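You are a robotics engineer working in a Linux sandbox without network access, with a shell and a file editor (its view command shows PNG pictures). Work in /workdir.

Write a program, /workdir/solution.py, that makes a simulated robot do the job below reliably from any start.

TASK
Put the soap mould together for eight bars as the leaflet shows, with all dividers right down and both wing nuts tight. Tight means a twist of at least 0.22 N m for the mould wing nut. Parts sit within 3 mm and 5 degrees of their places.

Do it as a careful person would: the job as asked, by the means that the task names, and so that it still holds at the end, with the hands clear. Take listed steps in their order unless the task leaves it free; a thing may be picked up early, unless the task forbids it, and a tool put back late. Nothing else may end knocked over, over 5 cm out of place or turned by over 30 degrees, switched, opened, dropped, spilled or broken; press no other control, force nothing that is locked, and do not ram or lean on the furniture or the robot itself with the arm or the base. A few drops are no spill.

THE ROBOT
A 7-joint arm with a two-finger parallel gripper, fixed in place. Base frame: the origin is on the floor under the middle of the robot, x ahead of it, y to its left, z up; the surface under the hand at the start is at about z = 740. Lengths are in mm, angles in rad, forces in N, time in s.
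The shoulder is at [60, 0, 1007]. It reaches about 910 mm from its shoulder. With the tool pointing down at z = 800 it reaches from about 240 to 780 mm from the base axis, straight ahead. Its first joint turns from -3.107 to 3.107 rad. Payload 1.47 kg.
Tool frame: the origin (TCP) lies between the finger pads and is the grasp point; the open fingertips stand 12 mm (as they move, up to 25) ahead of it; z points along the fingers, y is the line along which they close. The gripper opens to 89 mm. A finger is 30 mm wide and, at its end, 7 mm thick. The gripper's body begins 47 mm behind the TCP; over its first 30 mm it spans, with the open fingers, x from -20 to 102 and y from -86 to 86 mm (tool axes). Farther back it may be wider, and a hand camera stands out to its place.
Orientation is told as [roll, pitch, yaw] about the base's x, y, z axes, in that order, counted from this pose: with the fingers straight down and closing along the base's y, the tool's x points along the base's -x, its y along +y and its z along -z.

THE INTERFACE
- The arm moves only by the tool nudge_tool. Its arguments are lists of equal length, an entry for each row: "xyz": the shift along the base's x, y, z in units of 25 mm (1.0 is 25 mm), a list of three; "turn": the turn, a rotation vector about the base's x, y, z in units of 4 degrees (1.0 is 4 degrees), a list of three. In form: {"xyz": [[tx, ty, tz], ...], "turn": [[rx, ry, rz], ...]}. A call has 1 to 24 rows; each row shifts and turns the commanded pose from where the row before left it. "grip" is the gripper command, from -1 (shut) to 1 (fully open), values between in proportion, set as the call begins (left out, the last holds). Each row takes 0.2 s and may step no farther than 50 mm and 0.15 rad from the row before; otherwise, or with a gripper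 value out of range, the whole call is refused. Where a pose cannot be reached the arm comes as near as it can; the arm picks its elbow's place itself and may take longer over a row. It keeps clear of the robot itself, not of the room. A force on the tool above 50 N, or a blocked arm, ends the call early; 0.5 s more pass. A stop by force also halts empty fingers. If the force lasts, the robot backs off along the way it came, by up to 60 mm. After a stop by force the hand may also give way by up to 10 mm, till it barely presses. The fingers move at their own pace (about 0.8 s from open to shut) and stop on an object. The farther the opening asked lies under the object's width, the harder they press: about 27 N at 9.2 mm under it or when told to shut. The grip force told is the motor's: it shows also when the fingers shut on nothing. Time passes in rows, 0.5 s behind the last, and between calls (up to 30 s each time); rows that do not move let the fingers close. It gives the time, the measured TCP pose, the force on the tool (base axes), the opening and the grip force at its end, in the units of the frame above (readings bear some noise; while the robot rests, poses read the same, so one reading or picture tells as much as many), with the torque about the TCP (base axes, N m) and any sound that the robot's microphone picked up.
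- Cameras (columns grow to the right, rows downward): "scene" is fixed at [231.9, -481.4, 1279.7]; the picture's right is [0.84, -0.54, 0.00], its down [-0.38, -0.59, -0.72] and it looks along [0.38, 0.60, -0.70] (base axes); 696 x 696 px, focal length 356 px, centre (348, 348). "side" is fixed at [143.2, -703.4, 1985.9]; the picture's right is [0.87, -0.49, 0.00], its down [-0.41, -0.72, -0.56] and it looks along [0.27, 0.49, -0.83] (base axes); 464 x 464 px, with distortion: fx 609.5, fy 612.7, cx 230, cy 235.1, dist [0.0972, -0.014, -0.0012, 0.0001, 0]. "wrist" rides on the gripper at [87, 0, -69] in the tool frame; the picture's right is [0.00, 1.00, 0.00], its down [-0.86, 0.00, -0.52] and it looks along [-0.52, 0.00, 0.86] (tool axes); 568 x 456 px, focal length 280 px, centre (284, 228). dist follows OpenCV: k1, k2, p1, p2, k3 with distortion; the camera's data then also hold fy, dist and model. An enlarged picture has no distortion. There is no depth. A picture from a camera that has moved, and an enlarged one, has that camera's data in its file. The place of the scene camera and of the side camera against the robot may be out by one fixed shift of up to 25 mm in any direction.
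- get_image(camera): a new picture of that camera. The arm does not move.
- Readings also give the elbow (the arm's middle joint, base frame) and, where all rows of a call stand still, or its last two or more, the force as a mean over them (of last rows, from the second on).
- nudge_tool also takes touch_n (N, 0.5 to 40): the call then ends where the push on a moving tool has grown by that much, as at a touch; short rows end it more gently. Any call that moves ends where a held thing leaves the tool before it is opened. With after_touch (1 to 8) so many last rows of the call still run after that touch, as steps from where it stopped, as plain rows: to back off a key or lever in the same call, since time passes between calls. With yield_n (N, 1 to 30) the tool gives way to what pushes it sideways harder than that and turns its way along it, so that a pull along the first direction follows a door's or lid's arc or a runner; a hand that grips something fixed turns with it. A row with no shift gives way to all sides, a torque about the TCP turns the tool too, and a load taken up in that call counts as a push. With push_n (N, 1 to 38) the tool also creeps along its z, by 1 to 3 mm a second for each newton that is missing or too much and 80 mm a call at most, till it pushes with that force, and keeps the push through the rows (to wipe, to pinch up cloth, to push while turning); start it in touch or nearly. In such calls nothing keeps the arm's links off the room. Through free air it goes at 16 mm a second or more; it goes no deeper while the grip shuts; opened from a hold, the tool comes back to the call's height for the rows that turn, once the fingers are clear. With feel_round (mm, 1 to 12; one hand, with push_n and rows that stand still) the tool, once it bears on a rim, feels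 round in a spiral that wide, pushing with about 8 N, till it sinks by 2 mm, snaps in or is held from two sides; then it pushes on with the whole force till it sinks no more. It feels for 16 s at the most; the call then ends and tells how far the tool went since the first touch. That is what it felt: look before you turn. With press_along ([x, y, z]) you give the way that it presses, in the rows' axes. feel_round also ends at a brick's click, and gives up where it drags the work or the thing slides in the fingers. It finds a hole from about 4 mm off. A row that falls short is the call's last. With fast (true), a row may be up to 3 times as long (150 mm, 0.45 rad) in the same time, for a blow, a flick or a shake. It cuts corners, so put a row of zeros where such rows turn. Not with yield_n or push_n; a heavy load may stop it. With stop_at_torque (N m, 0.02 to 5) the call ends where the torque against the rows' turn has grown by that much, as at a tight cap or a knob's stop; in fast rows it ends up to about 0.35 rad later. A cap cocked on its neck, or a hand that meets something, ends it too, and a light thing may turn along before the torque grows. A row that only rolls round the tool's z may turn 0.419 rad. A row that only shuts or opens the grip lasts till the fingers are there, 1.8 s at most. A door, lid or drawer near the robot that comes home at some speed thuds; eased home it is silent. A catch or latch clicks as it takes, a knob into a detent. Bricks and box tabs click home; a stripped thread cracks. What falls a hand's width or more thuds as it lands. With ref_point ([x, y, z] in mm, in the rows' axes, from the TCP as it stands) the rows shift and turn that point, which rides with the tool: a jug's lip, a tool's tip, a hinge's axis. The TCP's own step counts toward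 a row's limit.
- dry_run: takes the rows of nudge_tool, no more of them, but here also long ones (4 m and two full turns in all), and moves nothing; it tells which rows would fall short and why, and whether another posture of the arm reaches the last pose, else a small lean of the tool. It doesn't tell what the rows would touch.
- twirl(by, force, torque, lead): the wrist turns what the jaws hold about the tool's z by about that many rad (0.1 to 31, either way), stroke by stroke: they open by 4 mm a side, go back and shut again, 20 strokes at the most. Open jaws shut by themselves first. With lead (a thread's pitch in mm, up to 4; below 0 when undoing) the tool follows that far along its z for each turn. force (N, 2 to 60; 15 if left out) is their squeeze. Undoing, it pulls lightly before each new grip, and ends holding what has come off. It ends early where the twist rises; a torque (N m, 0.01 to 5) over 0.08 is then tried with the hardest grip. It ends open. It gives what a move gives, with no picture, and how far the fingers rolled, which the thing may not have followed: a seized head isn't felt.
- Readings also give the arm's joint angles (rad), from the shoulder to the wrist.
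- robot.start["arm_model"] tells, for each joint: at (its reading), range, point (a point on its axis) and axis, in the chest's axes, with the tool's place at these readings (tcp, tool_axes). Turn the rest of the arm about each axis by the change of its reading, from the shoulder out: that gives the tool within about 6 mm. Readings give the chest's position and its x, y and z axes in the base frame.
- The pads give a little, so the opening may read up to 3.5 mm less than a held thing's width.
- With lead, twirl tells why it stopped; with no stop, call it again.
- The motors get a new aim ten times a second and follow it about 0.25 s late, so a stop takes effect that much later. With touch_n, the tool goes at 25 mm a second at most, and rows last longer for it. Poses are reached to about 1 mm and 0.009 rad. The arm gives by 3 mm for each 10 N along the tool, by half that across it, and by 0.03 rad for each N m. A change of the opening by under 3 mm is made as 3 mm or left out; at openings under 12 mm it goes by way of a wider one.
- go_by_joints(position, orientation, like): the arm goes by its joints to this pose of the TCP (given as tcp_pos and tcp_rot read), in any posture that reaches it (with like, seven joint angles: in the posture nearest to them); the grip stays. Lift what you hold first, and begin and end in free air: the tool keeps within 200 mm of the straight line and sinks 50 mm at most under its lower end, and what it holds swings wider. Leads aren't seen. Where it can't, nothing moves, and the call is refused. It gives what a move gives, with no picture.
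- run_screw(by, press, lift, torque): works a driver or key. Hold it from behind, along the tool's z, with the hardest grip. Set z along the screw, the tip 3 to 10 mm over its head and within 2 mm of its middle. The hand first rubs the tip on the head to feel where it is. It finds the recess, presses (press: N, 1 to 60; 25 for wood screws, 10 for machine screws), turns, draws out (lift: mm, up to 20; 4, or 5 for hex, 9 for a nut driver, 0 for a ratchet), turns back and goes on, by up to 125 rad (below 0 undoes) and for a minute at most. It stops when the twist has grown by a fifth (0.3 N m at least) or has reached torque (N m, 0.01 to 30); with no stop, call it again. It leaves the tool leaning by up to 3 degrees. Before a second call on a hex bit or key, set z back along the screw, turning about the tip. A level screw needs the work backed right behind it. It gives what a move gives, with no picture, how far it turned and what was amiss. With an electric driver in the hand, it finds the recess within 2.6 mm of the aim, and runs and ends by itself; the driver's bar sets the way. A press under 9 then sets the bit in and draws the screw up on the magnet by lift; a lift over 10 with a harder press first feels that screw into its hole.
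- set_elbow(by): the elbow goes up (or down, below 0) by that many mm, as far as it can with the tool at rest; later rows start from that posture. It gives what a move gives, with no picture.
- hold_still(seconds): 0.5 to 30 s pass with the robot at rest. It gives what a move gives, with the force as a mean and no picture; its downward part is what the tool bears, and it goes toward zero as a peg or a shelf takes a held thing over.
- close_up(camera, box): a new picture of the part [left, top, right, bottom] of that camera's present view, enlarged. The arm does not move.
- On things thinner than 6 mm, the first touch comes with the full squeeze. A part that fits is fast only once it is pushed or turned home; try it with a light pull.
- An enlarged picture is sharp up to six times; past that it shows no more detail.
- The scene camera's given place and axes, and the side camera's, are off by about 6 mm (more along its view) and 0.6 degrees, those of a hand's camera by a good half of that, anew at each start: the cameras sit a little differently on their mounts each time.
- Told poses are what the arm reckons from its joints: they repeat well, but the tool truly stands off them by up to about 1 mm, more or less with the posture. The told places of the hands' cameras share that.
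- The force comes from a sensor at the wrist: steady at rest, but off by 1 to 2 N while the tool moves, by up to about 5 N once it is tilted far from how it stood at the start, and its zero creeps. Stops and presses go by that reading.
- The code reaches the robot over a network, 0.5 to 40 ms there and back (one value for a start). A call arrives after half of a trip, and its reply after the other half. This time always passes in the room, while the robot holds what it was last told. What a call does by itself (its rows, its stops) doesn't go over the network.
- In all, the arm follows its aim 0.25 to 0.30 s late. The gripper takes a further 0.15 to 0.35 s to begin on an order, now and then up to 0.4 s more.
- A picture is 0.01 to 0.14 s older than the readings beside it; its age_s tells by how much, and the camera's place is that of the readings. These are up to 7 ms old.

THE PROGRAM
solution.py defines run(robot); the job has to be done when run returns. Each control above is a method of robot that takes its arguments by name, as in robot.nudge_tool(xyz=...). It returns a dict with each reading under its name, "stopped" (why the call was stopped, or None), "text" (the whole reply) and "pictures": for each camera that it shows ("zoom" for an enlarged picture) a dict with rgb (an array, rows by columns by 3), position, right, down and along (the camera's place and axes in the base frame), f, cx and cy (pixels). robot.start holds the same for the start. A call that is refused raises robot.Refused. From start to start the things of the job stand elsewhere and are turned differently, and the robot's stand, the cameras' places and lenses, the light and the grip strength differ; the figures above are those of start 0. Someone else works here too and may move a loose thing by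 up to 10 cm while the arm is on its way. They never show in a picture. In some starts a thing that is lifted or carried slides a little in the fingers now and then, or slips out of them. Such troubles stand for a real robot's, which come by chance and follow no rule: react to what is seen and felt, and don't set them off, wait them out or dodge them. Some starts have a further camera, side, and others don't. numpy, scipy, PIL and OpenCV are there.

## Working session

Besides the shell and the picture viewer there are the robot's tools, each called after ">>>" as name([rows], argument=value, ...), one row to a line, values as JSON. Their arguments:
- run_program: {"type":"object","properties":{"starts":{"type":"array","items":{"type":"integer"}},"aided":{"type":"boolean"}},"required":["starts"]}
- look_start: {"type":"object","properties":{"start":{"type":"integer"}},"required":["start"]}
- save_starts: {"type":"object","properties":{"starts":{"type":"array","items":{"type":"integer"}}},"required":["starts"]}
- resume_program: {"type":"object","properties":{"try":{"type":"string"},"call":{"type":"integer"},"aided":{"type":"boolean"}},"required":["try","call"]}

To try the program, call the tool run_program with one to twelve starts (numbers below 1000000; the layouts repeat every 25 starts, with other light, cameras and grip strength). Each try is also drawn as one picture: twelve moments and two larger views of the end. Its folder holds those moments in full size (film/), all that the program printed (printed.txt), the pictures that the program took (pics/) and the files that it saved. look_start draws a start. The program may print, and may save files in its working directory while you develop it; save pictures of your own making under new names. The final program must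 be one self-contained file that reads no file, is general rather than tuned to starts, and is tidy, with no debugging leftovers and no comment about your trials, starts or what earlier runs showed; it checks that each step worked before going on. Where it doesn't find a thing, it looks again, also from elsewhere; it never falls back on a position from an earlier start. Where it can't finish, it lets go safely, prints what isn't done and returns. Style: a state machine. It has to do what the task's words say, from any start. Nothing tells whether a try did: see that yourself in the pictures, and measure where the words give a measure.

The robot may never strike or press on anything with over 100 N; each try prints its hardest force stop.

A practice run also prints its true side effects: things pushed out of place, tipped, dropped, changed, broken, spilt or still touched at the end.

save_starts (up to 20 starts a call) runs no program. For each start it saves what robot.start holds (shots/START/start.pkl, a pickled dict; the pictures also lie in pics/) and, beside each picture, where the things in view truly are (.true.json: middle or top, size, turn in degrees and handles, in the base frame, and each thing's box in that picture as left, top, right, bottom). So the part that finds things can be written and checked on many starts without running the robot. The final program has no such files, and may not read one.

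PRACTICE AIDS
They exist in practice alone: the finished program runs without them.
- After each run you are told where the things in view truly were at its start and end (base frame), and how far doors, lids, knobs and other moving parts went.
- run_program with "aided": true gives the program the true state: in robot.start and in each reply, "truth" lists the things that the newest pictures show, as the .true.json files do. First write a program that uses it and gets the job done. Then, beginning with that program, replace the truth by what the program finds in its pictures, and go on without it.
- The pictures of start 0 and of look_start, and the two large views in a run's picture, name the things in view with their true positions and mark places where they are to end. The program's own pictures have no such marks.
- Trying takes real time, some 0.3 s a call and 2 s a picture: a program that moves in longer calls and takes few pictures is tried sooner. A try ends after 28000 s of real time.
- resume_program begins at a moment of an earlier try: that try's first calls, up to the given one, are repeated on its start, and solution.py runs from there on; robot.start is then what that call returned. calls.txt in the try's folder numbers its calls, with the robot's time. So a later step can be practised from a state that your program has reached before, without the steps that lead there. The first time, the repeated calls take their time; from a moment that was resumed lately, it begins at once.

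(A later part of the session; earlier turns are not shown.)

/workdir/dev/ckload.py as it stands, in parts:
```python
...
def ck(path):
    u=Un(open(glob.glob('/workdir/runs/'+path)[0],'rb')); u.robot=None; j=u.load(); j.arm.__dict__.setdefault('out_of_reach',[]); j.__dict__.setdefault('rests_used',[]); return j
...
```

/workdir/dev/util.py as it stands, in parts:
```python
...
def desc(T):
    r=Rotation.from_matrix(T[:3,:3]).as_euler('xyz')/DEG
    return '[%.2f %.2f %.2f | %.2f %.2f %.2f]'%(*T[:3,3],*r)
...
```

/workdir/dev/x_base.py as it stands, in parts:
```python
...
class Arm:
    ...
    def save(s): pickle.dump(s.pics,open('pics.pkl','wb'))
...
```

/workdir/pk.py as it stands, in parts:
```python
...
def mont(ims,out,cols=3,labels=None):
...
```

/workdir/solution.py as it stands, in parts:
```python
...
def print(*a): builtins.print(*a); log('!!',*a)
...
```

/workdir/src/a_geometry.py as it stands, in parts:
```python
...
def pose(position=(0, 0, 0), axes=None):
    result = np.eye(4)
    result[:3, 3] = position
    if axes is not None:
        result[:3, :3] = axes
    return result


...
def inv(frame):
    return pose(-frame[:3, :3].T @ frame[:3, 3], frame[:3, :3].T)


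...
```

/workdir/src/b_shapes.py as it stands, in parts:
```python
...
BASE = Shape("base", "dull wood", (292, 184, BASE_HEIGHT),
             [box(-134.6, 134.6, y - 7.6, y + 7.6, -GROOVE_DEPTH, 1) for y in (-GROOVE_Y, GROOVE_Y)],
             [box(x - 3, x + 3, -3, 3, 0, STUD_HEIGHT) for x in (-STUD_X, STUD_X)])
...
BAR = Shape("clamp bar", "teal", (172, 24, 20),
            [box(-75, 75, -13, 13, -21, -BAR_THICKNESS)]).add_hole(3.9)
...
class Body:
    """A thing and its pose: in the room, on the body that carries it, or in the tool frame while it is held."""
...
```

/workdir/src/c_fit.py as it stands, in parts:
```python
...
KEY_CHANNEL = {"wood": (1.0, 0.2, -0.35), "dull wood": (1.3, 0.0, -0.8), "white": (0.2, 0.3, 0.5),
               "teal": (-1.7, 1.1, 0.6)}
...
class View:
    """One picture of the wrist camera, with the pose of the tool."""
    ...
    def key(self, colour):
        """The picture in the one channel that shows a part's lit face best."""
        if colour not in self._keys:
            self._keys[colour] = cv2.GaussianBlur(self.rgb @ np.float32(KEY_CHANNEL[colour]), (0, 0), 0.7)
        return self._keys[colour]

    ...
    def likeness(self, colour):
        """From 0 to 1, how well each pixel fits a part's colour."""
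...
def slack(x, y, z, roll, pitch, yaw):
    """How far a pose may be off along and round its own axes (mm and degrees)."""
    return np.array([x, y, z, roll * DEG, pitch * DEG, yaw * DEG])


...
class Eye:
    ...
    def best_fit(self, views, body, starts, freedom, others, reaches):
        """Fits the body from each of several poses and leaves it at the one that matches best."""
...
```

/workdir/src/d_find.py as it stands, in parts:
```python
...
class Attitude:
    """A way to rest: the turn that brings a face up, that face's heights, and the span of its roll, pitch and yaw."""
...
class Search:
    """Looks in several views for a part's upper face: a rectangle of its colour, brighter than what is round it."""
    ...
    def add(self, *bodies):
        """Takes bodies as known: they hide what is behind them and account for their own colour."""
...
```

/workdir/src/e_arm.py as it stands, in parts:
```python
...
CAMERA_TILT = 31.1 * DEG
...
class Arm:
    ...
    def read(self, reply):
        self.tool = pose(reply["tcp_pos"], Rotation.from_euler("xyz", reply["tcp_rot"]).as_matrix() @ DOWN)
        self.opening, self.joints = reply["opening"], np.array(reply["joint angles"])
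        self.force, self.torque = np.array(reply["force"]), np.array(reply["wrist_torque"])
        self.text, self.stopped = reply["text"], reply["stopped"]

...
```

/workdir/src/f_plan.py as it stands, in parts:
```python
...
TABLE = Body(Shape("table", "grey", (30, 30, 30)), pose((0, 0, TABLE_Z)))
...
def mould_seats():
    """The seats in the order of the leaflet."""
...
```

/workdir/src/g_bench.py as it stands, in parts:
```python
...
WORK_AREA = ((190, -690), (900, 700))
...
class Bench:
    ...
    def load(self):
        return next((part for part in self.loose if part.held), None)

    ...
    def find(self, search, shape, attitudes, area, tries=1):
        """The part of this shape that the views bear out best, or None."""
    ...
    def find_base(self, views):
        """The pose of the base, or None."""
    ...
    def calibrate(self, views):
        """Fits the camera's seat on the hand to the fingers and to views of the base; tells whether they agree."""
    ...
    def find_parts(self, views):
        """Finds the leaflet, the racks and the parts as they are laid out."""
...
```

```bash
cd /workdir; awk '/== square_bar/{c++} c==1' runs/066_start319/log.txt | head -52 | cut -c1-140; for f in runs/066_*/log.txt; do echo $f; grep -B7 "== check_bar" $f | grep -v "grip=\|n6\|==\|--" | sed 's/.* M [^ ]* [^ ]* //; s/ o.*//' | tr '\n' ' '; echo; awk '/ F /{for(i=1;i<=NF;i++) if($i=="F"){f=sqrt($(i+1)^2+$(i+2)^2+$(i+3)^2); if(f>m)m=f}} END{print "maxF",m}' $f; done 2>&1
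```

```text
== square_bar #790
 #791 n1 grip=-0.01 p 540.5 27.3 904.8 F -0.4 0.3 0.5 M -0.06 -0.04 0.00 o43.6  e 0.1 0.2 -0.4
 #792 n2  p 540.6 27.3 850.3 F -0.6 0.3 0.5 M -0.05 -0.07 0.01 o43.6  e 0.2 0.2 -0.0 e 0.2 0.2 -0.0
 #793 n1 grip=-1.0 p 540.2 27.5 849.9 F -2.1 0.9 0.5 M -0.19 0.01 0.22 o14.9  e -0.2 0.4 -0.4
 #794 n15  p 540.1 27.5 849.9 F -2.6 2.6 0.7 M -0.14 -0.04 -0.15 o14.9  e -0.3 0.4 -0.4
 #795 n1 grip=-0.01 p 540.4 27.3 850.0 F -0.5 0.3 0.4 M -0.06 -0.05 0.00 o43.9  e -0.0 0.2 -0.3
 #796 n1  p 540.4 27.3 850.0 F -0.4 0.3 0.4 M -0.06 -0.04 0.00 o43.9  e -0.0 0.2 -0.3
 #797 n9  p 540.1 27.2 850.0 F -0.5 0.2 0.3 M -0.03 -0.05 0.01 o43.9  e -0.3 0.1 -0.3
 #798 n1 grip=-1.0 p 540.2 27.1 850.1 F -1.3 0.1 0.6 M -0.03 0.05 -0.06 o14.9  e -0.2 0.0 -0.2
 #799 n11  p 540.2 27.6 850.4 F -0.6 0.3 0.4 M -0.06 -0.03 0.03 o14.9  e -0.2 0.5 0.1
 #800 n1 grip=-0.01 p 540.6 26.9 850.2 F -0.4 0.4 0.5 M -0.06 -0.04 0.01 o43.9  e 0.2 -0.2 -0.1
 #801 n7 touch=4 p 540.2 27.7 840.0 F -0.6 0.3 0.5 M -0.05 -0.07 0.01 o43.9  e -0.2 0.6 -0.3
 #802 n1 grip=-1.0 p 540.2 27.7 840.2 F -0.6 0.2 0.6 M 0.02 -0.10 0.00 o24.1  e -0.2 0.6 -0.1
 #803 n1 grip=-0.01 p 540.1 27.7 840.2 F -0.7 0.3 0.4 M -0.04 -0.08 0.01 o43.6  e -0.3 0.6 -0.1
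 #804 n1  p 539.8 27.5 849.6 F -0.4 0.3 0.3 M -0.04 -0.03 0.00 o43.6  e -0.6 0.4 -0.7 e -0.6 0.4 -0.7
 #805 n1 grip=-1.0 p 539.9 27.5 849.9 F -0.3 0.4 0.6 M -0.08 -0.03 0.02 o14.9  e -0.5 0.4 -0.4
== screw #805
 #806 n14 stop_=0.12 p 539.9 27.4 849.7 F -1.3 0.4 1.4 M -0.10 0.03 -0.11 o14.9 TORQ10: e 0.0 0.0 0.0
== tighten #806
 #807 n1  p 539.9 27.4 849.6 F -1.1 0.2 1.0 M -0.05 0.00 0.15 o14.9  e -0.0 -0.0 -0.1
 #808 n1  p 539.9 27.4 849.6 F -0.7 0.4 0.3 M -0.03 -0.14 0.13 o14.9  e -0.0 -0.1 -0.1
 #809 n1  p 539.9 27.4 849.6 F -1.8 0.2 1.8 M -0.06 -0.01 0.17 o14.9  e -0.1 -0.1 -0.1
 #810 n1  p 539.9 27.4 849.6 F 0.2 0.1 0.6 M -0.06 0.02 0.18 o14.9  e -0.1 -0.1 -0.1
 #811 n1  p 539.9 27.4 849.6 F 0.8 -0.1 0.3 M -0.05 -0.04 0.21 o14.9  e -0.1 -0.1 -0.1
 #812 n1  p 539.9 27.4 849.6 F -1.8 -0.1 1.4 M -0.07 -0.13 0.22 o14.9  e -0.1 -0.2 -0.1
 #813 n1  p 539.9 27.4 849.6 F 0.2 0.4 0.5 M -0.03 0.04 0.21 o14.9  e -0.1 -0.2 -0.1
 #814 n1  p 539.9 27.4 849.6 F -0.9 0.4 0.7 M -0.08 -0.14 0.25 o14.9  e -0.2 -0.2 -0.1
 #815 n1  p 539.9 27.4 849.6 F -1.2 0.3 1.5 M -0.01 0.07 0.19 o14.9  e -0.2 -0.2 -0.1
 #816 n1  p 539.9 27.4 849.6 F -1.3 0.0 1.0 M -0.04 -0.01 0.26 o14.9  e -0.2 -0.2 -0.1
 #817 n1  p 539.9 27.6 849.6 F -0.4 0.6 0.5 M -0.06 0.00 0.20 o15.2  e -0.3 -0.0 -0.1
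 #818 n1  p 539.9 27.7 849.6 F -0.8 0.5 0.7 M -0.05 0.01 0.19 o15.2  e -0.3 0.0 -0.1
 #819 n1  p 539.9 27.7 849.6 F -0.3 0.4 0.5 M -0.05 -0.02 0.18 o15.2  e -0.3 0.0 -0.1
 #820 n1  p 539.9 27.5 849.6 F -0.5 0.2 0.5 M -0.04 -0.05 0.17 o15.5  e -0.4 -0.2 -0.1
 #821 n1  p 539.9 27.5 849.6 F -0.5 0.3 0.5 M -0.06 -0.09 0.12 o15.5  e -0.4 -0.2 -0.1
 #822 n1  p 539.9 27.6 849.5 F -1.1 0.4 0.8 M -0.08 -0.03 0.09 o15.5  e -0.4 -0.1 -0.2
 #823 n1  p 539.9 27.7 849.5 F -0.2 0.2 0.6 M -0.03 -0.04 0.09 o15.5  e -0.4 0.0 -0.2
 #824 n1  p 540.0 27.8 849.5 F -0.2 0.3 0.5 M -0.01 -0.03 0.07 o15.5  e -0.4 0.1 -0.2
 #825 n1  p 540.0 27.7 849.5 F -0.4 0.3 0.5 M -0.03 -0.06 0.05 o15.2  e -0.4 -0.0 -0.2
 #826 n1  p 540.0 27.6 849.5 F -0.7 0.1 0.5 M -0.02 -0.07 0.03 o15.2  e -0.4 -0.1 -0.2
 #827 n1  p 539.9 27.6 849.5 F -0.5 0.3 0.5 M -0.03 -0.06 0.01 o15.2  e -0.6 -0.1 -0.2
 #828 n1 grip=-0.01 p 540.0 27.5 849.5 F -0.5 0.3 0.5 M -0.03 -0.07 0.01 o43.9  e -0.5 -0.2 -0.2
 #829 n1  p 540.3 26.7 850.5 F -0.6 0.3 0.5 M -0.05 -0.07 0.00 o43.9  e -0.1 -0.4 0.2
 #830 n9  p 540.2 26.5 850.4 F -0.4 0.3 0.6 M -0.05 -0.04 0.00 o43.9  e -0.2 -0.6 0.1
 #831 n1 grip=-1.0 p 539.8 26.8 850.3 F -3.3 1.1 0.8 M -0.04 -0.04 -0.04 o15.2  e -0.6 -0.3 -0.0
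 #832 n1  p 539.9 27.1 850.3 F -3.1 -0.2 0.9 M -0.03 0.01 -0.01 o14.9  e -0.5 0.0 -0.0
 #833 n1  p 540.0 27.1 850.3 F -3.3 1.6 0.8 M -0.10 0.01 0.25 o14.9  e -0.4 0.0 -0.0
 #834 n1  p 539.9 27.1 850.3 F -2.8 1.7 0.8 M -0.13 0.09 0.29 o14.9  e -0.5 0.0 -0.0
 #835 n1  p 539.9 27.1 850.3 F -3.0 1.7 0.9 M 0.09 0.12 0.30 o14.9  e -0.5 0.0 -0.0
 #836 n1  p 539.9 27.1 850.3 F -3.3 1.6 1.1 M -0.14 0.03 0.23 o14.9  e -0.5 0.0 -0.0
 #837 n1  p 539.9 27.1 850.3 F -3.1 1.5 0.8 M 0.20 0.03 0.35 o14.9  e -0.5 0.0 -0.0
 #838 n1  p 539.9 27.1 850.3 F -3.4 0.7 1.1 M -0.10 0.06 0.25 o14.9  e -0.5 0.0 -0.0
 #839 n1  p 539.9 27.2 850.3 F -3.2 0.9 0.7 M 0.21 -0.01 0.32 o15.2  e -0.5 0.1 -0.0
runs/066_start306/log.txt
0.27 0.42 0.37 0.36 0.33 0.30 0.37 0.38 0.33 0.29 0.37 0.28 0.45 0.43 0.23 0.27 0.35 0.42 0.38 0.38 
maxF 6.42262
runs/066_start312/log.txt
0.41 0.38 0.34 0.40 0.37 0.36 0.25 0.36 0.45 0.36 0.28 0.39 0.31 0.46 0.33 0.30 0.39 0.32 0.36 0.28 
maxF 5.85235
runs/066_start314/log.txt
0.36 0.26 0.37 0.39 0.20 0.38 0.18 0.41 0.46 0.38 0.32 0.35 0.36 0.40 0.36 0.31 0.39 0.36 0.40 0.29 
maxF 6.65808
runs/066_start319/log.txt
0.35 0.40 0.38 0.44 0.39 0.35 0.25 0.32 0.45 0.41 0.34 0.39 0.29 0.44 0.25 0.36 0.30 0.43 0.41 0.27 
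maxF 7.37631
```

```bash
cd /workdir; cat src/[a-y]_*.py > solution.py; cp solution.py final_067.py; R=runs/062_start322; ls $R/pics/*.png | sed 's/.*\///' | sort -n | tr '\n' ' ' | sed 's/_wrist.png/w/g; s/_zoom.png/z/g' | fold -w 200; echo; python3 - <<'E'
from PIL import Image, ImageDraw
import glob,json
fs=[f for f in sorted(glob.glob('/workdir/runs/062_start322/pics/*_wrist.png')) if json.load(open(f[:-3]+'json'))['position'][2]>1085]
print(len(fs)); fs=fs[:36]
W=330;H=266
c=Image.new('RGB',(W*6,H*6))
for k,f in enumerate(fs):
    a=Image.open(f).convert('RGB'); a.thumbnail((W,H)); ImageDraw.Draw(a).text((3,3),f[-13:-10],fill='yellow'); c.paste(a,(W*(k%6),H*(k//6)))
c.save('/tmp/v.png')
E
sed -n 167,262p src/g_bench.py
```

```text
000_scene.png 000_side.png 000w 007w 011w 015w 019w 022w 027w 032w 036w 042w 045w 052w 060w 062w 065w 067w 076w 096w 103w 105w 109w 117w 135w 142w 144w 147w 154w 159w 163w 182w 187w 194w 196w 198w 206
w 210w 214w 232w 237w 243w 245w 247w 248w 256w 280w 285w 291w 293w 295w 296w 304w 308w 312w 329w 335w 341w 343w 345w 346w 353w 358w 362w 379w 383w 389w 392w 394w 395w 402w 406w 410w 427w 432w 438w 440
w 442w 444w 445w 447w 460w 464w 467w 470w 474w 478w 482w 488w 491w 495w 498w 501w 504w 507w 513w 516w 520w 523w 527w 531w 534w 537w 540w 544w 548w 555w 561w 563w 566w 567w 569w 583z 586z 597z 600z 608
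z 611z 624z 627z 635z 638z 653w 654z 764z 769z 780z 783z 792z 797z 815w 816z 904w 
34
    def find(self, search, shape, attitudes, area, tries=1):
        """The part of this shape that the views bear out best, or None."""
        found = []
        for attitude in attitudes:
            frames = []
            for score, frame in search.rectangles(shape, attitude, area):
                if len(frames) < tries and score > 0.25 and all(
                        norm(apply(frame, shape.middle) - apply(other, shape.middle)) > 12 for other in frames):
                    frames.append(frame)
                    axes = np.eye(3) if attitude.spans[0] else [EZ]
                    turns = [np.eye(4)] + [turned_over(shape, axis) for axis in axes]
                    if shape is BAR and attitude.spans[0]:  # about as high as wide, its outline hardly tells its roll
                        turns = [turned_over(shape, EX, roll * DEG) for roll in range(0, 360, 30)]
                    part, freedom = Body(shape, frame), AT_REST if attitude.spans[0] else slack(3, 2, 1, 0.3, 1, 1)
                    match = self.eye.best_fit(search.views, part, [frame @ turn for turn in turns], freedom,
                                              search.known, (3, 2, 1.5))
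                    if match.convincing and match.seen > 70 * bool(attitude.spans[0]) and self.has_room(part):
                        found.append((score + match.share, part))
        return max(found, key=lambda entry: entry[0], default=(0, None))[1]

    def has_room(self, part):
        """Whether the part can be where it seems: not in the table, the mould's boards or a thing of its colour."""
        alike = [thing for thing in self.others(part) if thing.shape.colour.endswith(part.shape.colour)]
        return clearance(part.frame, part.shape.solids, [TABLE] + self.boards + alike) > -5

    def find_in_seat(self, views, shape):
        """Looks for a board that has slid into an empty seat, wholly or in part."""
        for seat in self.seats:
            if seat.shape is shape and not seat.part:
                part, home = Body(shape, np.eye(4)), self.base.pose @ seat.pose
                starts = [home @ shift(z=height) for height in np.arange(0, seat.entry + 1, 8)]
                match = self.eye.best_fit(views, part, starts, slack(1, 1.5, 4, 0.5, 3, 1), self.things,
                                          (3, 2, 1.2, 0.8))
                if match.seen > 40 and match.share > 0.8 and self.has_room(part):
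                    return part
        return None

    def find_base(self, views):
        """The pose of the base, or None."""
        level = TABLE_Z + BASE_HEIGHT
        known = [thing for thing in self.fixtures + self.loose if thing is not TABLE]
        candidates = Search(self.eye, views, known).rectangles(BASE, Attitude(np.eye(3), (level, level)), WORK_AREA)
        base = Body(BASE, candidates[0][1])
        match = self.eye.fit(views, {base: ON_TABLE * 3}, known, (8, 5, 4, 3))[base]
        return flat_pose(*base.pose[:2, 3], level, yaw_of(base.pose)) if match.share > 0.4 else None

    def calibrate(self, views):
        """Fits the camera's seat on the hand to the fingers and to views of the base; tells whether they agree."""
        free = {self.base: slack(10, 10, 0.1, 0.02, 0.02, 2)}
        self.eye.fit(views, free, (), (18, 15, 12, 9, 7, 5, 3, 2, 1.2), slack(4, 4, 4, 0.5, 0.5, 0.5))
        self.arm.grip(0)
        self.eye.centre_on_fingers(self.arm.look())
        matches = self.eye.fit(views, free, (), (2, 1.2, 0.8), slack(4, 0.05, 4, 0.5, 0.5, 0.5))
        return matches[self.base].share > 0.87

    def find_parts(self, views):
        """Finds the leaflet, the racks and the parts as they are laid out."""
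        search, upright = Search(self.eye, views, [self.base]), np.eye(3)
        frame = search.leaflet(((680, -500), (1100, 500)))
        if frame is not None:
            self.fixtures.append(Body(LEAFLET, frame))
            search.add(self.fixtures[-1])
        for shape, count in PARTS:
            top = TABLE_Z + shape.size[2]
            heights = {BAR: (top, top), SIDE: (top, top + RACK_FLOOR)}.get(shape, (top + RACK_FLOOR,) * 2)
            attitude = Attitude(upright, heights, (0, 0.04 * (shape is SIDE), math.pi))
            for _ in range(count):
                part = self.find(search, shape, [attitude], WORK_AREA, 2)
                if part:
                    self.loose.append(part)
                    search.add(part)
        self.loose += [Body(NUT, pose(place - NUT.middle)) for _, place in search.brass_spots(WORK_AREA)[:2]]
        for rack, shapes in ((LONG_RACK, [LONG_DIVIDER]), (SHORT_RACK, [END, CROSS_DIVIDER])):
            boards = [part.pose for part in self.loose if part.shape in shapes]
            if boards:
                place = np.median([board[:2, 3] for board in boards], axis=0)
                self.fixtures.append(Body(rack, flat_pose(*place, TABLE_Z + RACK_FLOOR, yaw_of(boards[0]))))

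    def find_stray(self, views, shape, area):
        """Looks for a part that may rest in any way, on the table or on other things."""
        search = Search(self.eye, views, self.others())
        if shape is NUT:
            taken = [thing.middle for thing in self.things if thing.shape is NUT]
            return next((Body(NUT, pose(place - NUT.middle)) for _, place in search.brass_spots(area)
                         if all(norm((place - other)[:2]) > 18 for other in taken)), None)
        attitudes = []
        for face, rise, spans in ((rot(EX * math.pi / 2), 110, (1.1, 1.1)), (np.eye(3), 95, (0.6, 1.1)),
                                  (rot(EY * math.pi / 2), 35, (0.5, 0.5))):
            top = TABLE_Z + abs(face[2] @ shape.size)
            attitudes += [Attitude(face, (top, top + min(rise, 75)), (0.02, 0.02, math.pi)),
                          Attitude(face, (0.8 * top + 0.2 * TABLE_Z, top + rise), (*spans, math.pi))]
        part = self.find_in_seat(views, shape)
        if not part:
            part = self.find(search, shape, attitudes, area, 3)
            if part:
                self.refit(views, part, (3, 2, 1.5, 1))
```

View /tmp/v.png

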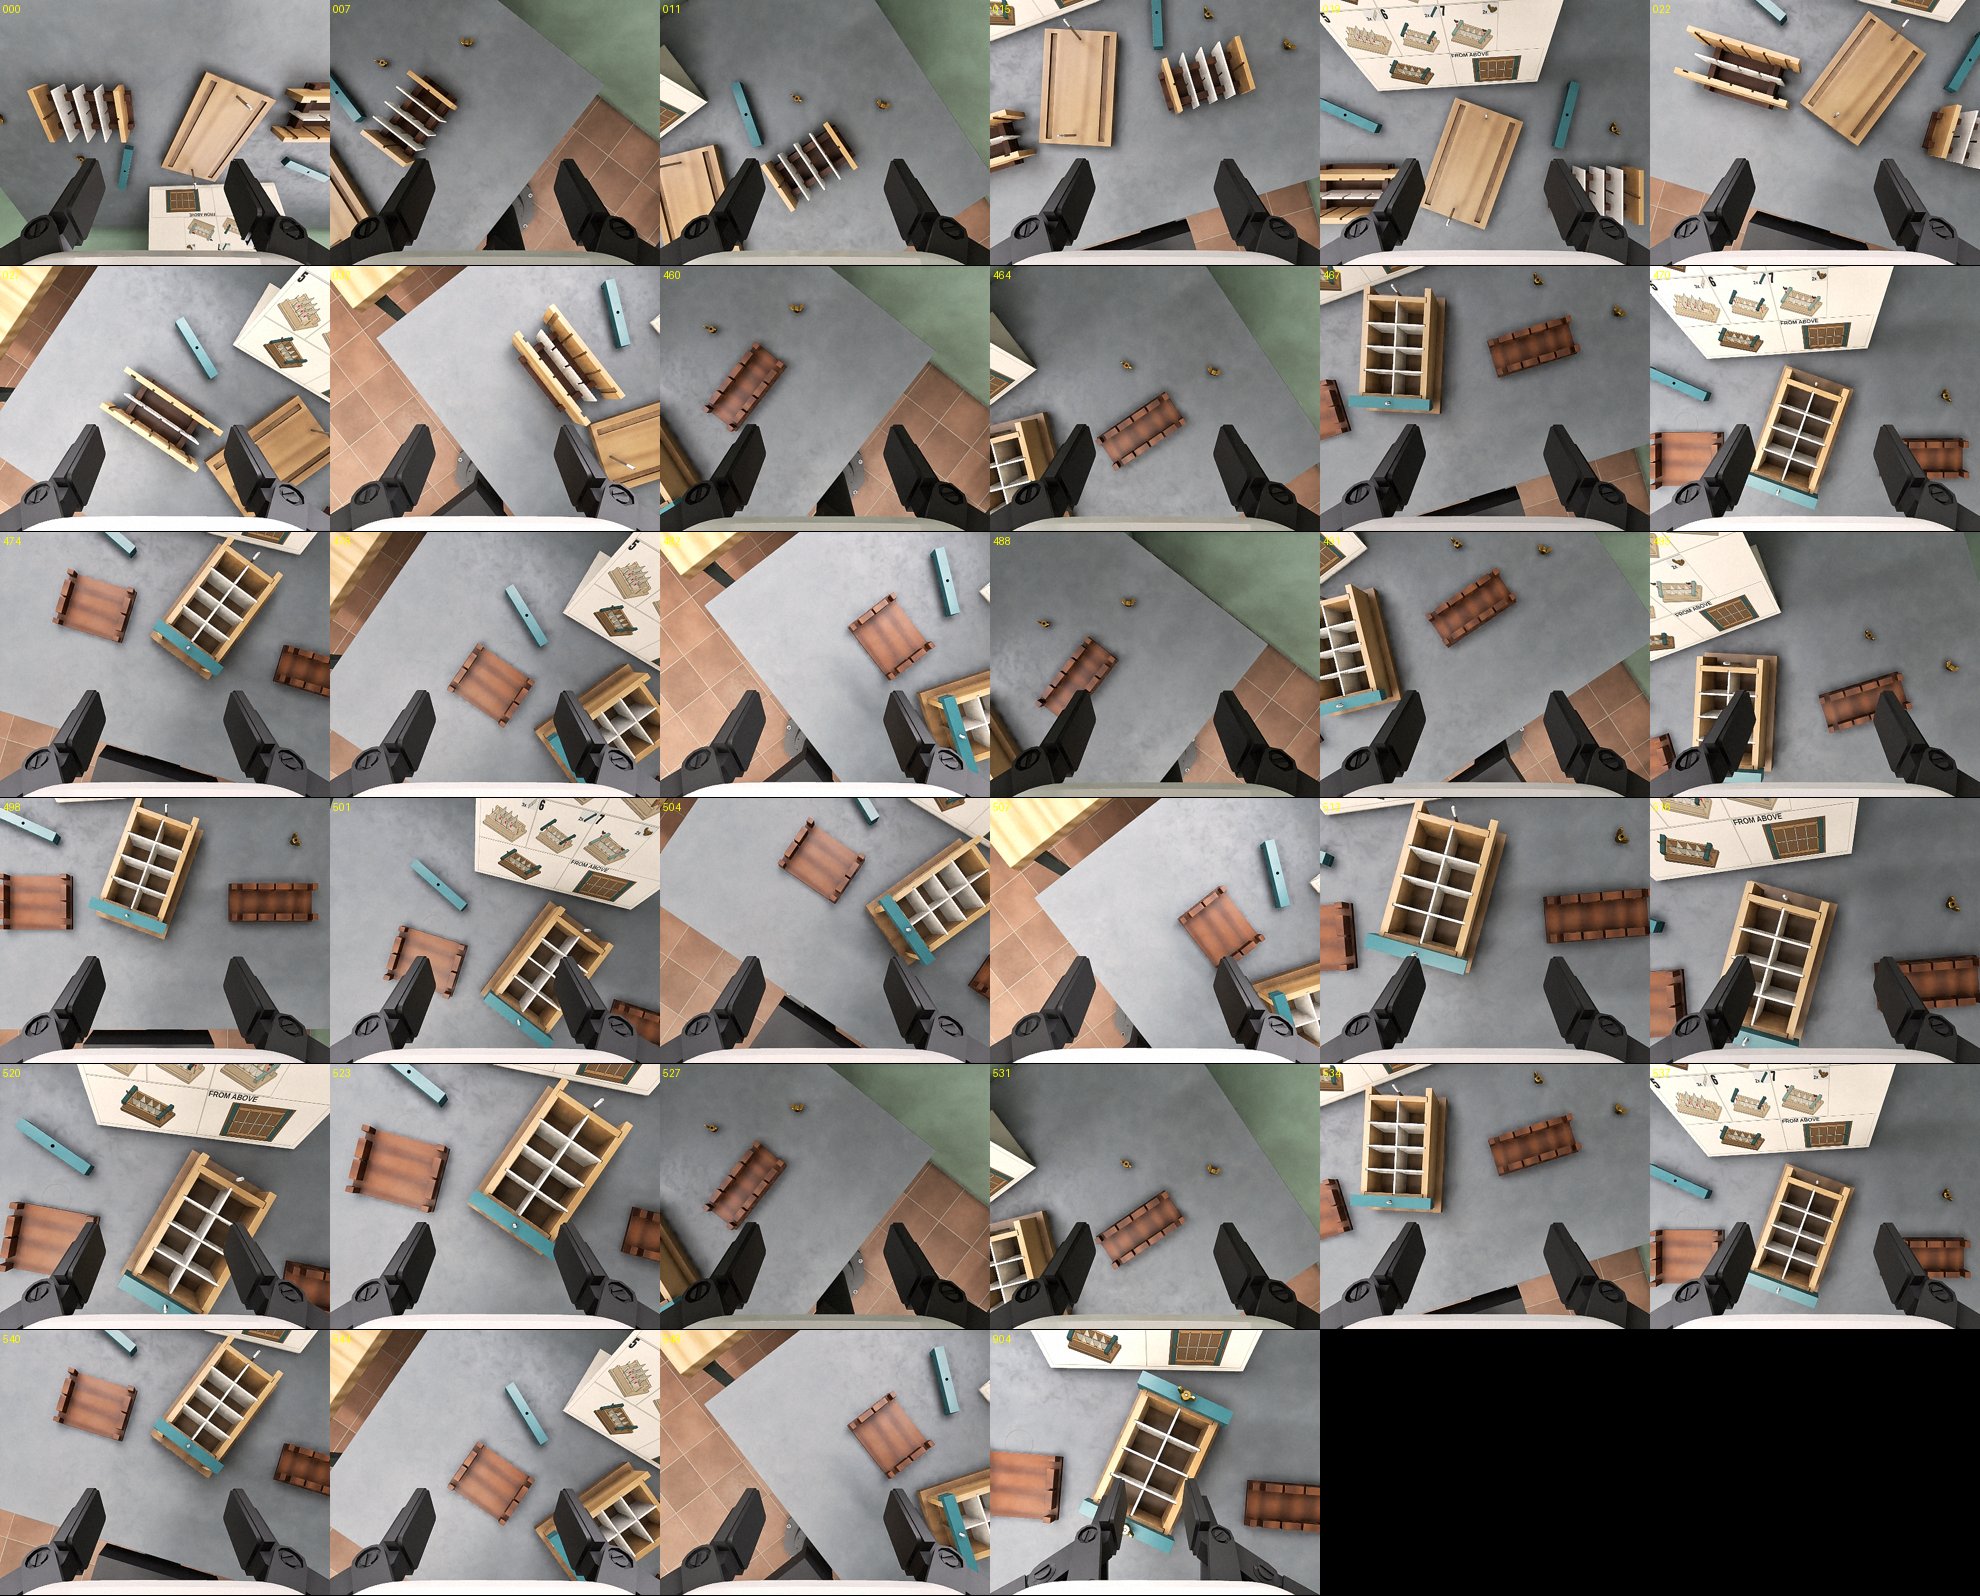

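```bash
cd /workdir; cat > dev/replay.py <<'E'
exec(open('/workdir/dev/ckload.py').read())
import json
from PIL import Image
def pic(run,name):
    d=json.load(open('/workdir/runs/%s/pics/%s.json'%(run,name))); d['rgb']=np.array(Image.open('/workdir/runs/%s/pics/%s.png'%(run,name)).convert('RGB')); return d
MOUNT=pose((87,0,-69),Rotation.from_matrix(np.array([[0,1,0],[-math.cos(CAMERA_TILT),0,-math.sin(CAMERA_TILT)],[-math.sin(CAMERA_TILT),0,math.cos(CAMERA_TILT)]]).T).as_matrix())
def vw(run,name,opening=88.8):
    d=pic(run,name); cam=pose(d['position'],Rotation.from_matrix(np.array([d['right'],d['down'],d['along']]).T).as_matrix())
    v=View(d,cam@inv(MOUNT),opening); v.n=int(name.split('_')[0]); return v
def surveyed(run):
    global log
    names=sorted((os.path.basename(f)[:-4] for f in glob.glob('/workdir/runs/%s/pics/*_wrist.png'%run)),key=lambda n:int(n.split('_')[0]))
    j=ck('060_start24/ck_*_choose.pkl'); j.eye.mount=MOUNT.copy()
    for k,v in vars(j.eye).items():
        if k!='mount' and isinstance(v,np.ndarray) and v.shape==(4,4): setattr(j.eye,k,MOUNT.copy())
    j.base,j.fixtures,j.loose,j.seats=None,[TABLE],[],mould_seats()
    V=[vw(run,n) for n in names[1:10]]; shut=vw(run,names[10],0)
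    old=log; log=lambda *a: None
    j.base=Body(BASE,j.find_base(V[:7])); j.arm.grip=lambda *a: None; j.arm.look=lambda: shut
    ok=j.calibrate(V); log=old
    return j,V[:7],ok
E
cat > dev/t27.py <<'E'
exec(open('/workdir/dev/replay.py').read())
j,V,ok=surveyed('062_start322'); builtins.print(ok,desc(j.base.pose))
log=lambda *a: builtins.print(' '.join(map(str,a))[:130])
j.find_parts(V)
ims=[]
for v in (V[3],V[5],V[6]):
    k=v.key('teal'); ims+=[np.uint8(v.rgb),np.uint8(255*np.dstack([v.likeness('teal')]*3)),np.uint8(np.dstack([k+80]*3).clip(0,255))]
mont(ims,'/tmp/v.png',3,['']*9)
E
python3 dev/t27.py | head -12; sed -n 140,274p src/c_fit.py
```

```text
True [606.01 38.02 760.91 | 0.01 -0.06 160.04]
  rect CB 0.82 [728.43 -209.96 760.00 | 0.00 0.00 -13.87]
  best v[7, 11, 15, 19, 22, 27, 32] CB 552/586 e70 [729.36 -209.34 759.60 | 0.03 0.22 -14.44] d[ 0.75  0.83 -0.4   0.03  0.22 -0.5
  best v[7, 11, 15, 19, 22, 27, 32] CB 420/605 e11 [719.96 -206.92 759.82 | 0.04 0.20 -14.47] d[ 3.13  0.58 -0.18  0.04  0.2   1.0
  rect CB 0.45 [728.36 354.48 760.00 | 0.00 0.00 -114.62]
  best v[7, 11, 15, 19, 22, 27, 32] CB 312/456 e53 [731.31 354.85 759.07 | 0.01 -0.09 -114.45] d[-1.57  2.53 -0.93  0.01 -0.09  0.
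  best v[7, 11, 15, 19, 22, 27, 32] CB 205/437 e1 [737.28 367.94 759.14 | 0.00 0.01 65.57] d[   0.41    1.68   -0.86    0.01   -0.
  rect LS 0.67 [582.63 330.24 800.89 | 0.00 0.42 90.33]
  best v[7, 11, 15, 19, 22, 27, 32] LS 743/755 e153 [583.83 330.58 801.74 | 0.03 0.11 89.87] d[ 0.32 -1.2   0.85  0.03 -0.31 -0.46
  best v[7, 11, 15, 19, 22, 27, 32] LS 678/684 e141 [484.05 330.77 801.30 | 0.07 -0.18 -90.12] d[ -1.31   1.22   5.26  -2.97   0.1
  rect LS 0.59 [485.41 332.26 796.00 | 0.00 -1.36 -89.98]
  best v[7, 11, 15, 19, 22, 27, 32] LS 679/684 e141 [484.06 330.77 801.30 | 0.07 -0.16 -90.12] d[ 1.61 -1.35  5.26  0.07  1.19 -0.

    def camera(self, view):
        return view.tool @ self.mount

    def project(self, view, points):
        return view.pixels(apply(inv(self.camera(view)), points))

    def rays(self, view, pixels):
        """The rays through the pixels, each reaching 1 mm along the camera's view."""
        plane = (np.asarray(pixels, float) - (view.cx - 0.5, view.cy - 0.5)) / view.f
        return np.concatenate([plane, np.ones(plane.shape[:-1] + (1,))], axis=-1) @ self.camera(view)[:3, :3].T

    def on_level(self, view, pixels, z):
        """Where the rays through the pixels meet the height z."""
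        eye, rays = self.camera(view)[:3, 3], self.rays(view, pixels)
        return eye + rays * (z - eye[2]) / rays[..., 2:]

    def centre_on_fingers(self, view):
        """Shifts the camera's seat sideways until the shut fingers stand where the view shows them."""
        tip = apply(inv(self.mount), (15.5, 0, fingertip_reach(0) - 5))
        column, row = view.pixels(tip)
        left = int(column) - 40
        brightness = np.log(cv2.GaussianBlur(view.rgb.sum(axis=2), (0, 0), 0.8) + 60)
        steps = np.gradient(brightness[int(row) - 8:int(row) + 20, left:left + 81], axis=1)
        mirrored = sum(np.convolve(np.maximum(step, 0), np.maximum(-step, 0)) for step in steps)
        best = 70 + int(mirrored[70:91].argmax())
        before, at, after = mirrored[best - 1:best + 2]
        middle = left + (best + 0.5 * (before - after) / min(before - 2 * at + after, -1e-9)) / 2
        self.mount = shift(y=np.clip((column - middle) * tip[2] / view.f, -1.5, 1.5)) @ self.mount

    def edges_in_sight(self, view, camera, body, others):
        """Edge points of the body's upward faces that the camera sees, and the way out of the face there."""
        frame, shape = view.frame_of(body), body.shape
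        axes, eye = frame[:3, :3], camera[:3, 3]
        a_is_up = shape.face_a @ axes[2] > shape.face_b @ axes[2]
        lit = np.where(a_is_up[:, None], shape.face_a, shape.face_b) @ axes.T
        out = np.where(a_is_up[:, None], shape.face_b, shape.face_a) @ axes.T
        points = apply(frame, shape.points)
        level = np.abs(np.sum(lit * (points - apply(frame, shape.middle)), axis=1))
        outermost = (level > np.abs(lit @ axes) @ shape.size / 2 - 0.1) | (shape is BAR)
        keep = (lit[:, 2] > 0.42) & outermost & (np.sum(lit * unit(eye - points), axis=1) > 0.15)
        in_camera = apply(inv(camera), points)
        keep &= (in_camera[:, 2] > 20) & view.inside(view.pixels(in_camera), 4)
        index = np.flatnonzero(keep)
        blockers = [(view.frame_of(other), other.shape.solids) for other in others if other is not body]
        blockers.append((view.tool, np.r_[finger_boxes(view.opening), HAND_BOXES[:1]] + box(-1, 1, -0.3, 0.3, -1, 1)))
        for step in (-1.0, 1.2):
            for blocker in blockers + [(frame, shape.solids)]:
                if len(index):
                    index = index[~hidden(points[index] + 0.3 * lit[index] + step * out[index], eye, *blocker)]
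        return points[index], shape.ways[index] @ axes.T, out[index]

    def measure(self, view, camera, body, others, reach):
        """Looks across each edge, `reach` mm to either side, for the step from the lit face to its surroundings."""
        points, ways, out = self.edges_in_sight(view, camera, body, others)
        if not len(points):
            return None
        to_camera = inv(camera)
        in_camera = apply(to_camera, points)
        pixels = view.pixels(in_camera)
        along = unit(view.pixels(apply(to_camera, points + 0.5 * ways)) - pixels)
        across = along[:, ::-1] * (1, -1)
        outward = np.sum(across * (view.pixels(apply(to_camera, points + 0.5 * out)) - pixels), axis=1)
        across *= np.sign(outward)[:, None]
        scale = view.f / in_camera[:, 2]
        span = np.maximum(reach * scale, 2.0)
        steps = np.arange(-math.ceil(span.max()) - 2, math.ceil(span.max()) + 2.1, 0.5)
        line = pixels[:, None] + across[:, None] * steps[None, :, None]
        image = view.key(body.shape.colour)
        profile = sum(sample(image, line + along[:, None] * side) for side in (-0.8, 0, 0.8)) / 3
        fall = np.zeros_like(profile)
        fall[:, 2:-2] = (profile[:, :-4] - profile[:, 4:]) / 2
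        peak = (fall >= np.roll(fall, 1, 1)) & (fall > np.roll(fall, -1, 1)) & (np.abs(steps) <= span[:, None])
        merit = np.where(peak, np.sqrt(np.maximum(fall, 0)) * np.exp(-0.5 * (steps / span[:, None]) ** 2), 0)
        best = np.clip(merit.argmax(axis=1), 1, len(steps) - 2)
        before, at, after = (fall[np.arange(len(best)), best + k] for k in (-1, 0, 1))
        offset = steps[best] + 0.25 * (before - after) / np.minimum(before - 2 * at + after, -1e-6)
        strength = np.where(merit.max(axis=1) > 0, np.clip((at - 1.5) / 5, 0, 1), 0)
        slope = np.c_[across, -np.sum(across * in_camera[:, :2], axis=1) / in_camera[:, 2]] * scale[:, None]
        crosswise = np.abs(ways @ view.frame_of(body)[:3, 0]) < 0.5
        return (points, slope @ camera[:3, :3].T, 2 * np.abs(outward),
                (np.where(strength > 0, offset, 0), strength, scale, crosswise))

    def fit(self, views, free, others=(), reaches=(3, 1.5, 0.8, 0.6), mount_slack=None):
        """Moves the bodies in `free` (each with its slack) onto their edges in the views.

        With `mount_slack` (round the TCP) the camera's seat on the hand is fitted too. Gives a Match for each body.
        """
        bodies = list(free)
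        everything = bodies + [body for body in others if body not in free]
        first_view = len(bodies) + 1
        drift = slack(0.25, 0.25, 0.25, 0.03, 0.03, 0.03) if len(views) > 1 else np.full(6, 1e-6)
        slacks = np.concatenate([free[body] for body in bodies]
                                + [np.full(6, 1e-6) if mount_slack is None else mount_slack] + [drift] * len(views))
        priors = [body.pose.copy() for body in bodies] + [np.eye(4)] * (1 + len(views))
        state = [frame.copy() for frame in priors]
        matches = {}
        for reach in reaches:
            samples = []
            for v, view in enumerate(views):
                camera = view.tool @ state[len(bodies)] @ self.mount @ state[first_view + v]
                for b, body in enumerate(bodies):
                    measured = self.measure(view, camera, body, everything, reach)
                    if measured is None:
                        continue
                    points, slope, widening, readings = measured
                    row = np.zeros((len(points), len(state), 6))
                    for mover in {body, body.carrier} & set(bodies):
                        row[:, bodies.index(mover)] = leverage(view.frame_of(mover), points, slope)
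                    row[:, len(bodies)] = -leverage(view.tool, points, slope)
                    row[:, first_view + v] = 0 if body.held else -leverage(camera, points, slope)
                    glow = np.outer(EDGE_GLOW * np.hypot(1, 0.4 * widening), np.eye(len(bodies))[b])
                    samples.append((np.c_[row.reshape(len(points), -1) * slacks, glow],
                                    np.full(len(points), b), *readings))
            if not samples:
                return {body: Match() for body in bodies}
            rows, owners, offsets, weights, scales, crosswise = map(np.concatenate, zip(*samples))
            so_far = np.concatenate([change_between(*pair) for pair in zip(priors, state)]) / slacks
            so_far, noise, rest = np.r_[so_far, np.zeros(len(bodies))], np.hypot(0.35, 0.15 * scales), offsets
            for tolerance in (1.0, 0.7, 0.5, 0.35, 0.25, 0.25):
                limit = np.maximum(tolerance * reach * scales, 1.2 * noise)
                weight = weights / (1 + (rest / limit) ** 2) ** 2 / (2 * noise) ** 2
                step = np.linalg.solve(rows.T @ (rows * weight[:, None]) + np.eye(len(so_far)),
                                       rows.T @ (weight * offsets) - so_far)
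                rest = offsets - rows @ step
            changes = (step[:len(slacks)] * slacks).reshape(-1, 6)
            state = [nudged(frame, change) for frame, change in zip(state, changes)]
            found = ramp(weights, 0, 0.4) * (np.abs(rest) < 2.5 * noise)
            for b, body in enumerate(bodies):
                body.pose, own = state[b], owners == b
                matches[body] = Match(int(own.sum()), found[own].sum(), found[own & crosswise].sum())
        if mount_slack is not None:
            self.mount = state[len(bodies)] @ self.mount
        return matches
```

View /tmp/v.png

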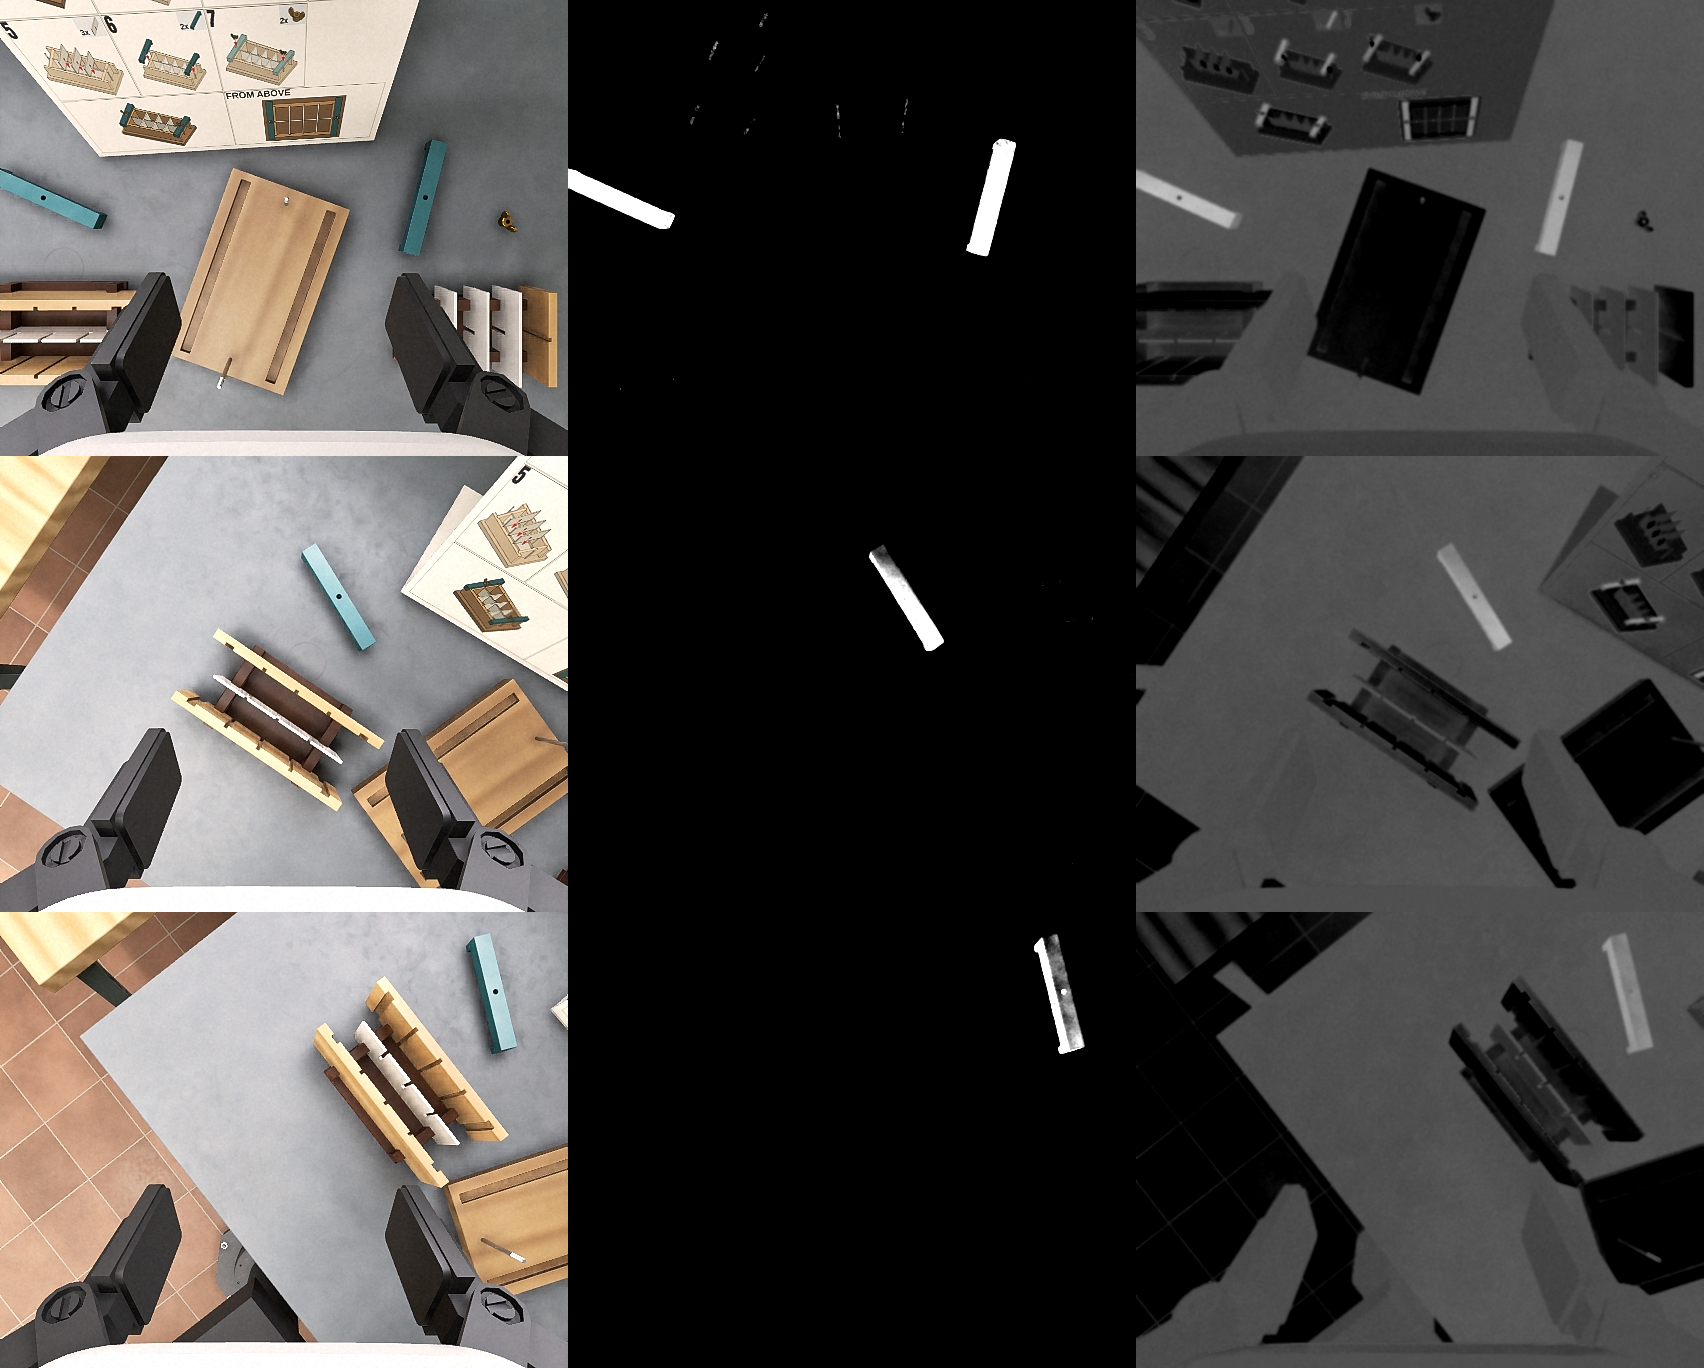

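```bash
cd /workdir; ls runs/*/views.pkl | tr '\n' ' '; cat > dev/t28.py <<'E'
exec(open('/workdir/dev/replay.py').read())
K0=np.array(KEY_CHANNEL['teal']); WS=(0,.1,.2,.3,.45)
def setk(w,V):
    KEY_CHANNEL['teal']=tuple(K0+np.array([w,0,0]))
    for v in V: v._keys={}
for run in sorted(glob.glob('/workdir/runs/06[12]_*')):
    run=os.path.basename(run); j,V,ok=surveyed(run); log=lambda *a: None
    setk(.2,V); s=Search(j.eye,V,[j.base]); out=[]
    for _ in range(2):
        p=j.find(s,BAR,[Attitude(np.eye(3),(760,760),(0,0,math.pi))],WORK_AREA,2)
        if not p: out.append('none'); continue
        j.loose.append(p); s.add(p); row=[]
        for w in WS:
            setk(w,V); q=Body(BAR,p.pose); m=j.eye.best_fit(V,q,[p.pose],slack(3,2,1,.3,1,1),[j.base],(3,2,1.5)); row.append('%.2f'%m.share)
        setk(.2,V); out.append(' '.join(row))
    builtins.print(run,' | '.join(out),flush=True)
E
timeout 560 python3 dev/t28.py
```

```text
runs/023_start8/views.pkl runs/024_start8/views.pkl runs/028_start1/views.pkl runs/028_start11/views.pkl runs/028_start27/views.pkl runs/028_start29/views.pkl runs/028_start3/views.pkl runs/028_start30/views.pkl runs/028_start7/views.pkl runs/029_start1/views.pkl runs/030_start1/views.pkl runs/030_start10/views.pkl runs/030_start6/views.pkl runs/030_start8/views.pkl runs/031_start2/views.pkl runs/031_start26/views.pkl runs/031_start35/views.pkl runs/033_start34/views.pkl runs/033_start53/views.pkl runs/033_start55/views.pkl runs/034_start56/views.pkl runs/034_start57/views.pkl runs/035_start61/views.pkl runs/035_start76/views.pkl runs/035_start79/views.pkl runs/036_start100/views.pkl runs/036_start102/views.pkl runs/036_start109/views.pkl runs/041_start83/views.pkl runs/042_start110/views.pkl runs/043_start126/views.pkl runs/043_start128/views.pkl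 runs/043_start129/views.pkl runs/043_start130/views.pkl runs/043_start132/views.pkl runs/043_start133/views.pkl runs/043_start135/views.pkl runs/043_start136/views.pkl runs/044_start130/views.pkl runs/046_start137/views.pkl runs/051_start165/views.pkl runs/054_start202/views.pkl runs/055_start206/views.pkl runs/057_start19/views.pkl runs/057_start24/views.pkl runs/060_start19/views.pkl runs/060_start24/views.pkl runs/060_start36/views.pkl runs/060_start44/views.pkl runs/060_start48/views.pkl runs/060_start49/views.pkl runs/066_start306/views.pkl runs/066_start312/views.pkl runs/066_start314/views.pkl runs/066_start319/views.pkl 061_start312 0.86 0.98 1.00 1.00 1.00 | 0.88 0.90 0.92 0.93 0.96
061_start314 1.00 1.00 1.00 1.00 1.00 | 0.98 0.99 0.99 1.00 1.00
061_start316 0.92 1.00 1.00 1.00 1.00 | 0.85 0.89 0.95 0.98 0.98
061_start318 0.99 0.99 0.99 0.99 0.99 | 0.89 1.00 1.00 1.00 1.00
061_start319 0.91 0.96 1.00 1.00 1.00 | 0.81 0.85 0.97 1.00 1.00
061_start321 0.97 0.99 1.00 1.00 1.00 | 0.90 0.96 0.98 0.99 1.00
061_start323 0.99 1.00 1.00 1.00 1.00 | 0.98 0.99 0.99 1.00 1.00
061_start324 0.97 0.99 0.99 0.99 1.00 | 0.88 0.92 0.93 0.95 0.96
062_start300 0.82 0.89 0.94 0.96 0.98 | 0.95 0.99 1.00 1.00 1.00
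062_start302 0.85 0.95 0.98 0.99 1.00 | 0.84 0.96 1.00 1.00 1.00
062_start304 0.90 0.94 0.97 1.00 1.00 | 0.94 1.00 1.00 1.00 1.00
062_start306 0.99 0.99 0.99 1.00 1.00 | 0.84 0.94 0.98 0.99 1.00
062_start308 0.92 0.98 0.99 1.00 1.00 | 0.90 0.99 0.99 1.00 1.00
062_start310 0.91 0.94 0.97 0.98 1.00 | 0.96 1.00 1.00 1.00 1.00
062_start320 0.99 1.00 1.00 1.00 1.00 | 0.82 0.85 0.88 0.92 0.94
062_start322 0.94 0.98 1.00 1.00 1.00 | 0.69 0.74 0.90 1.00 1.00
```

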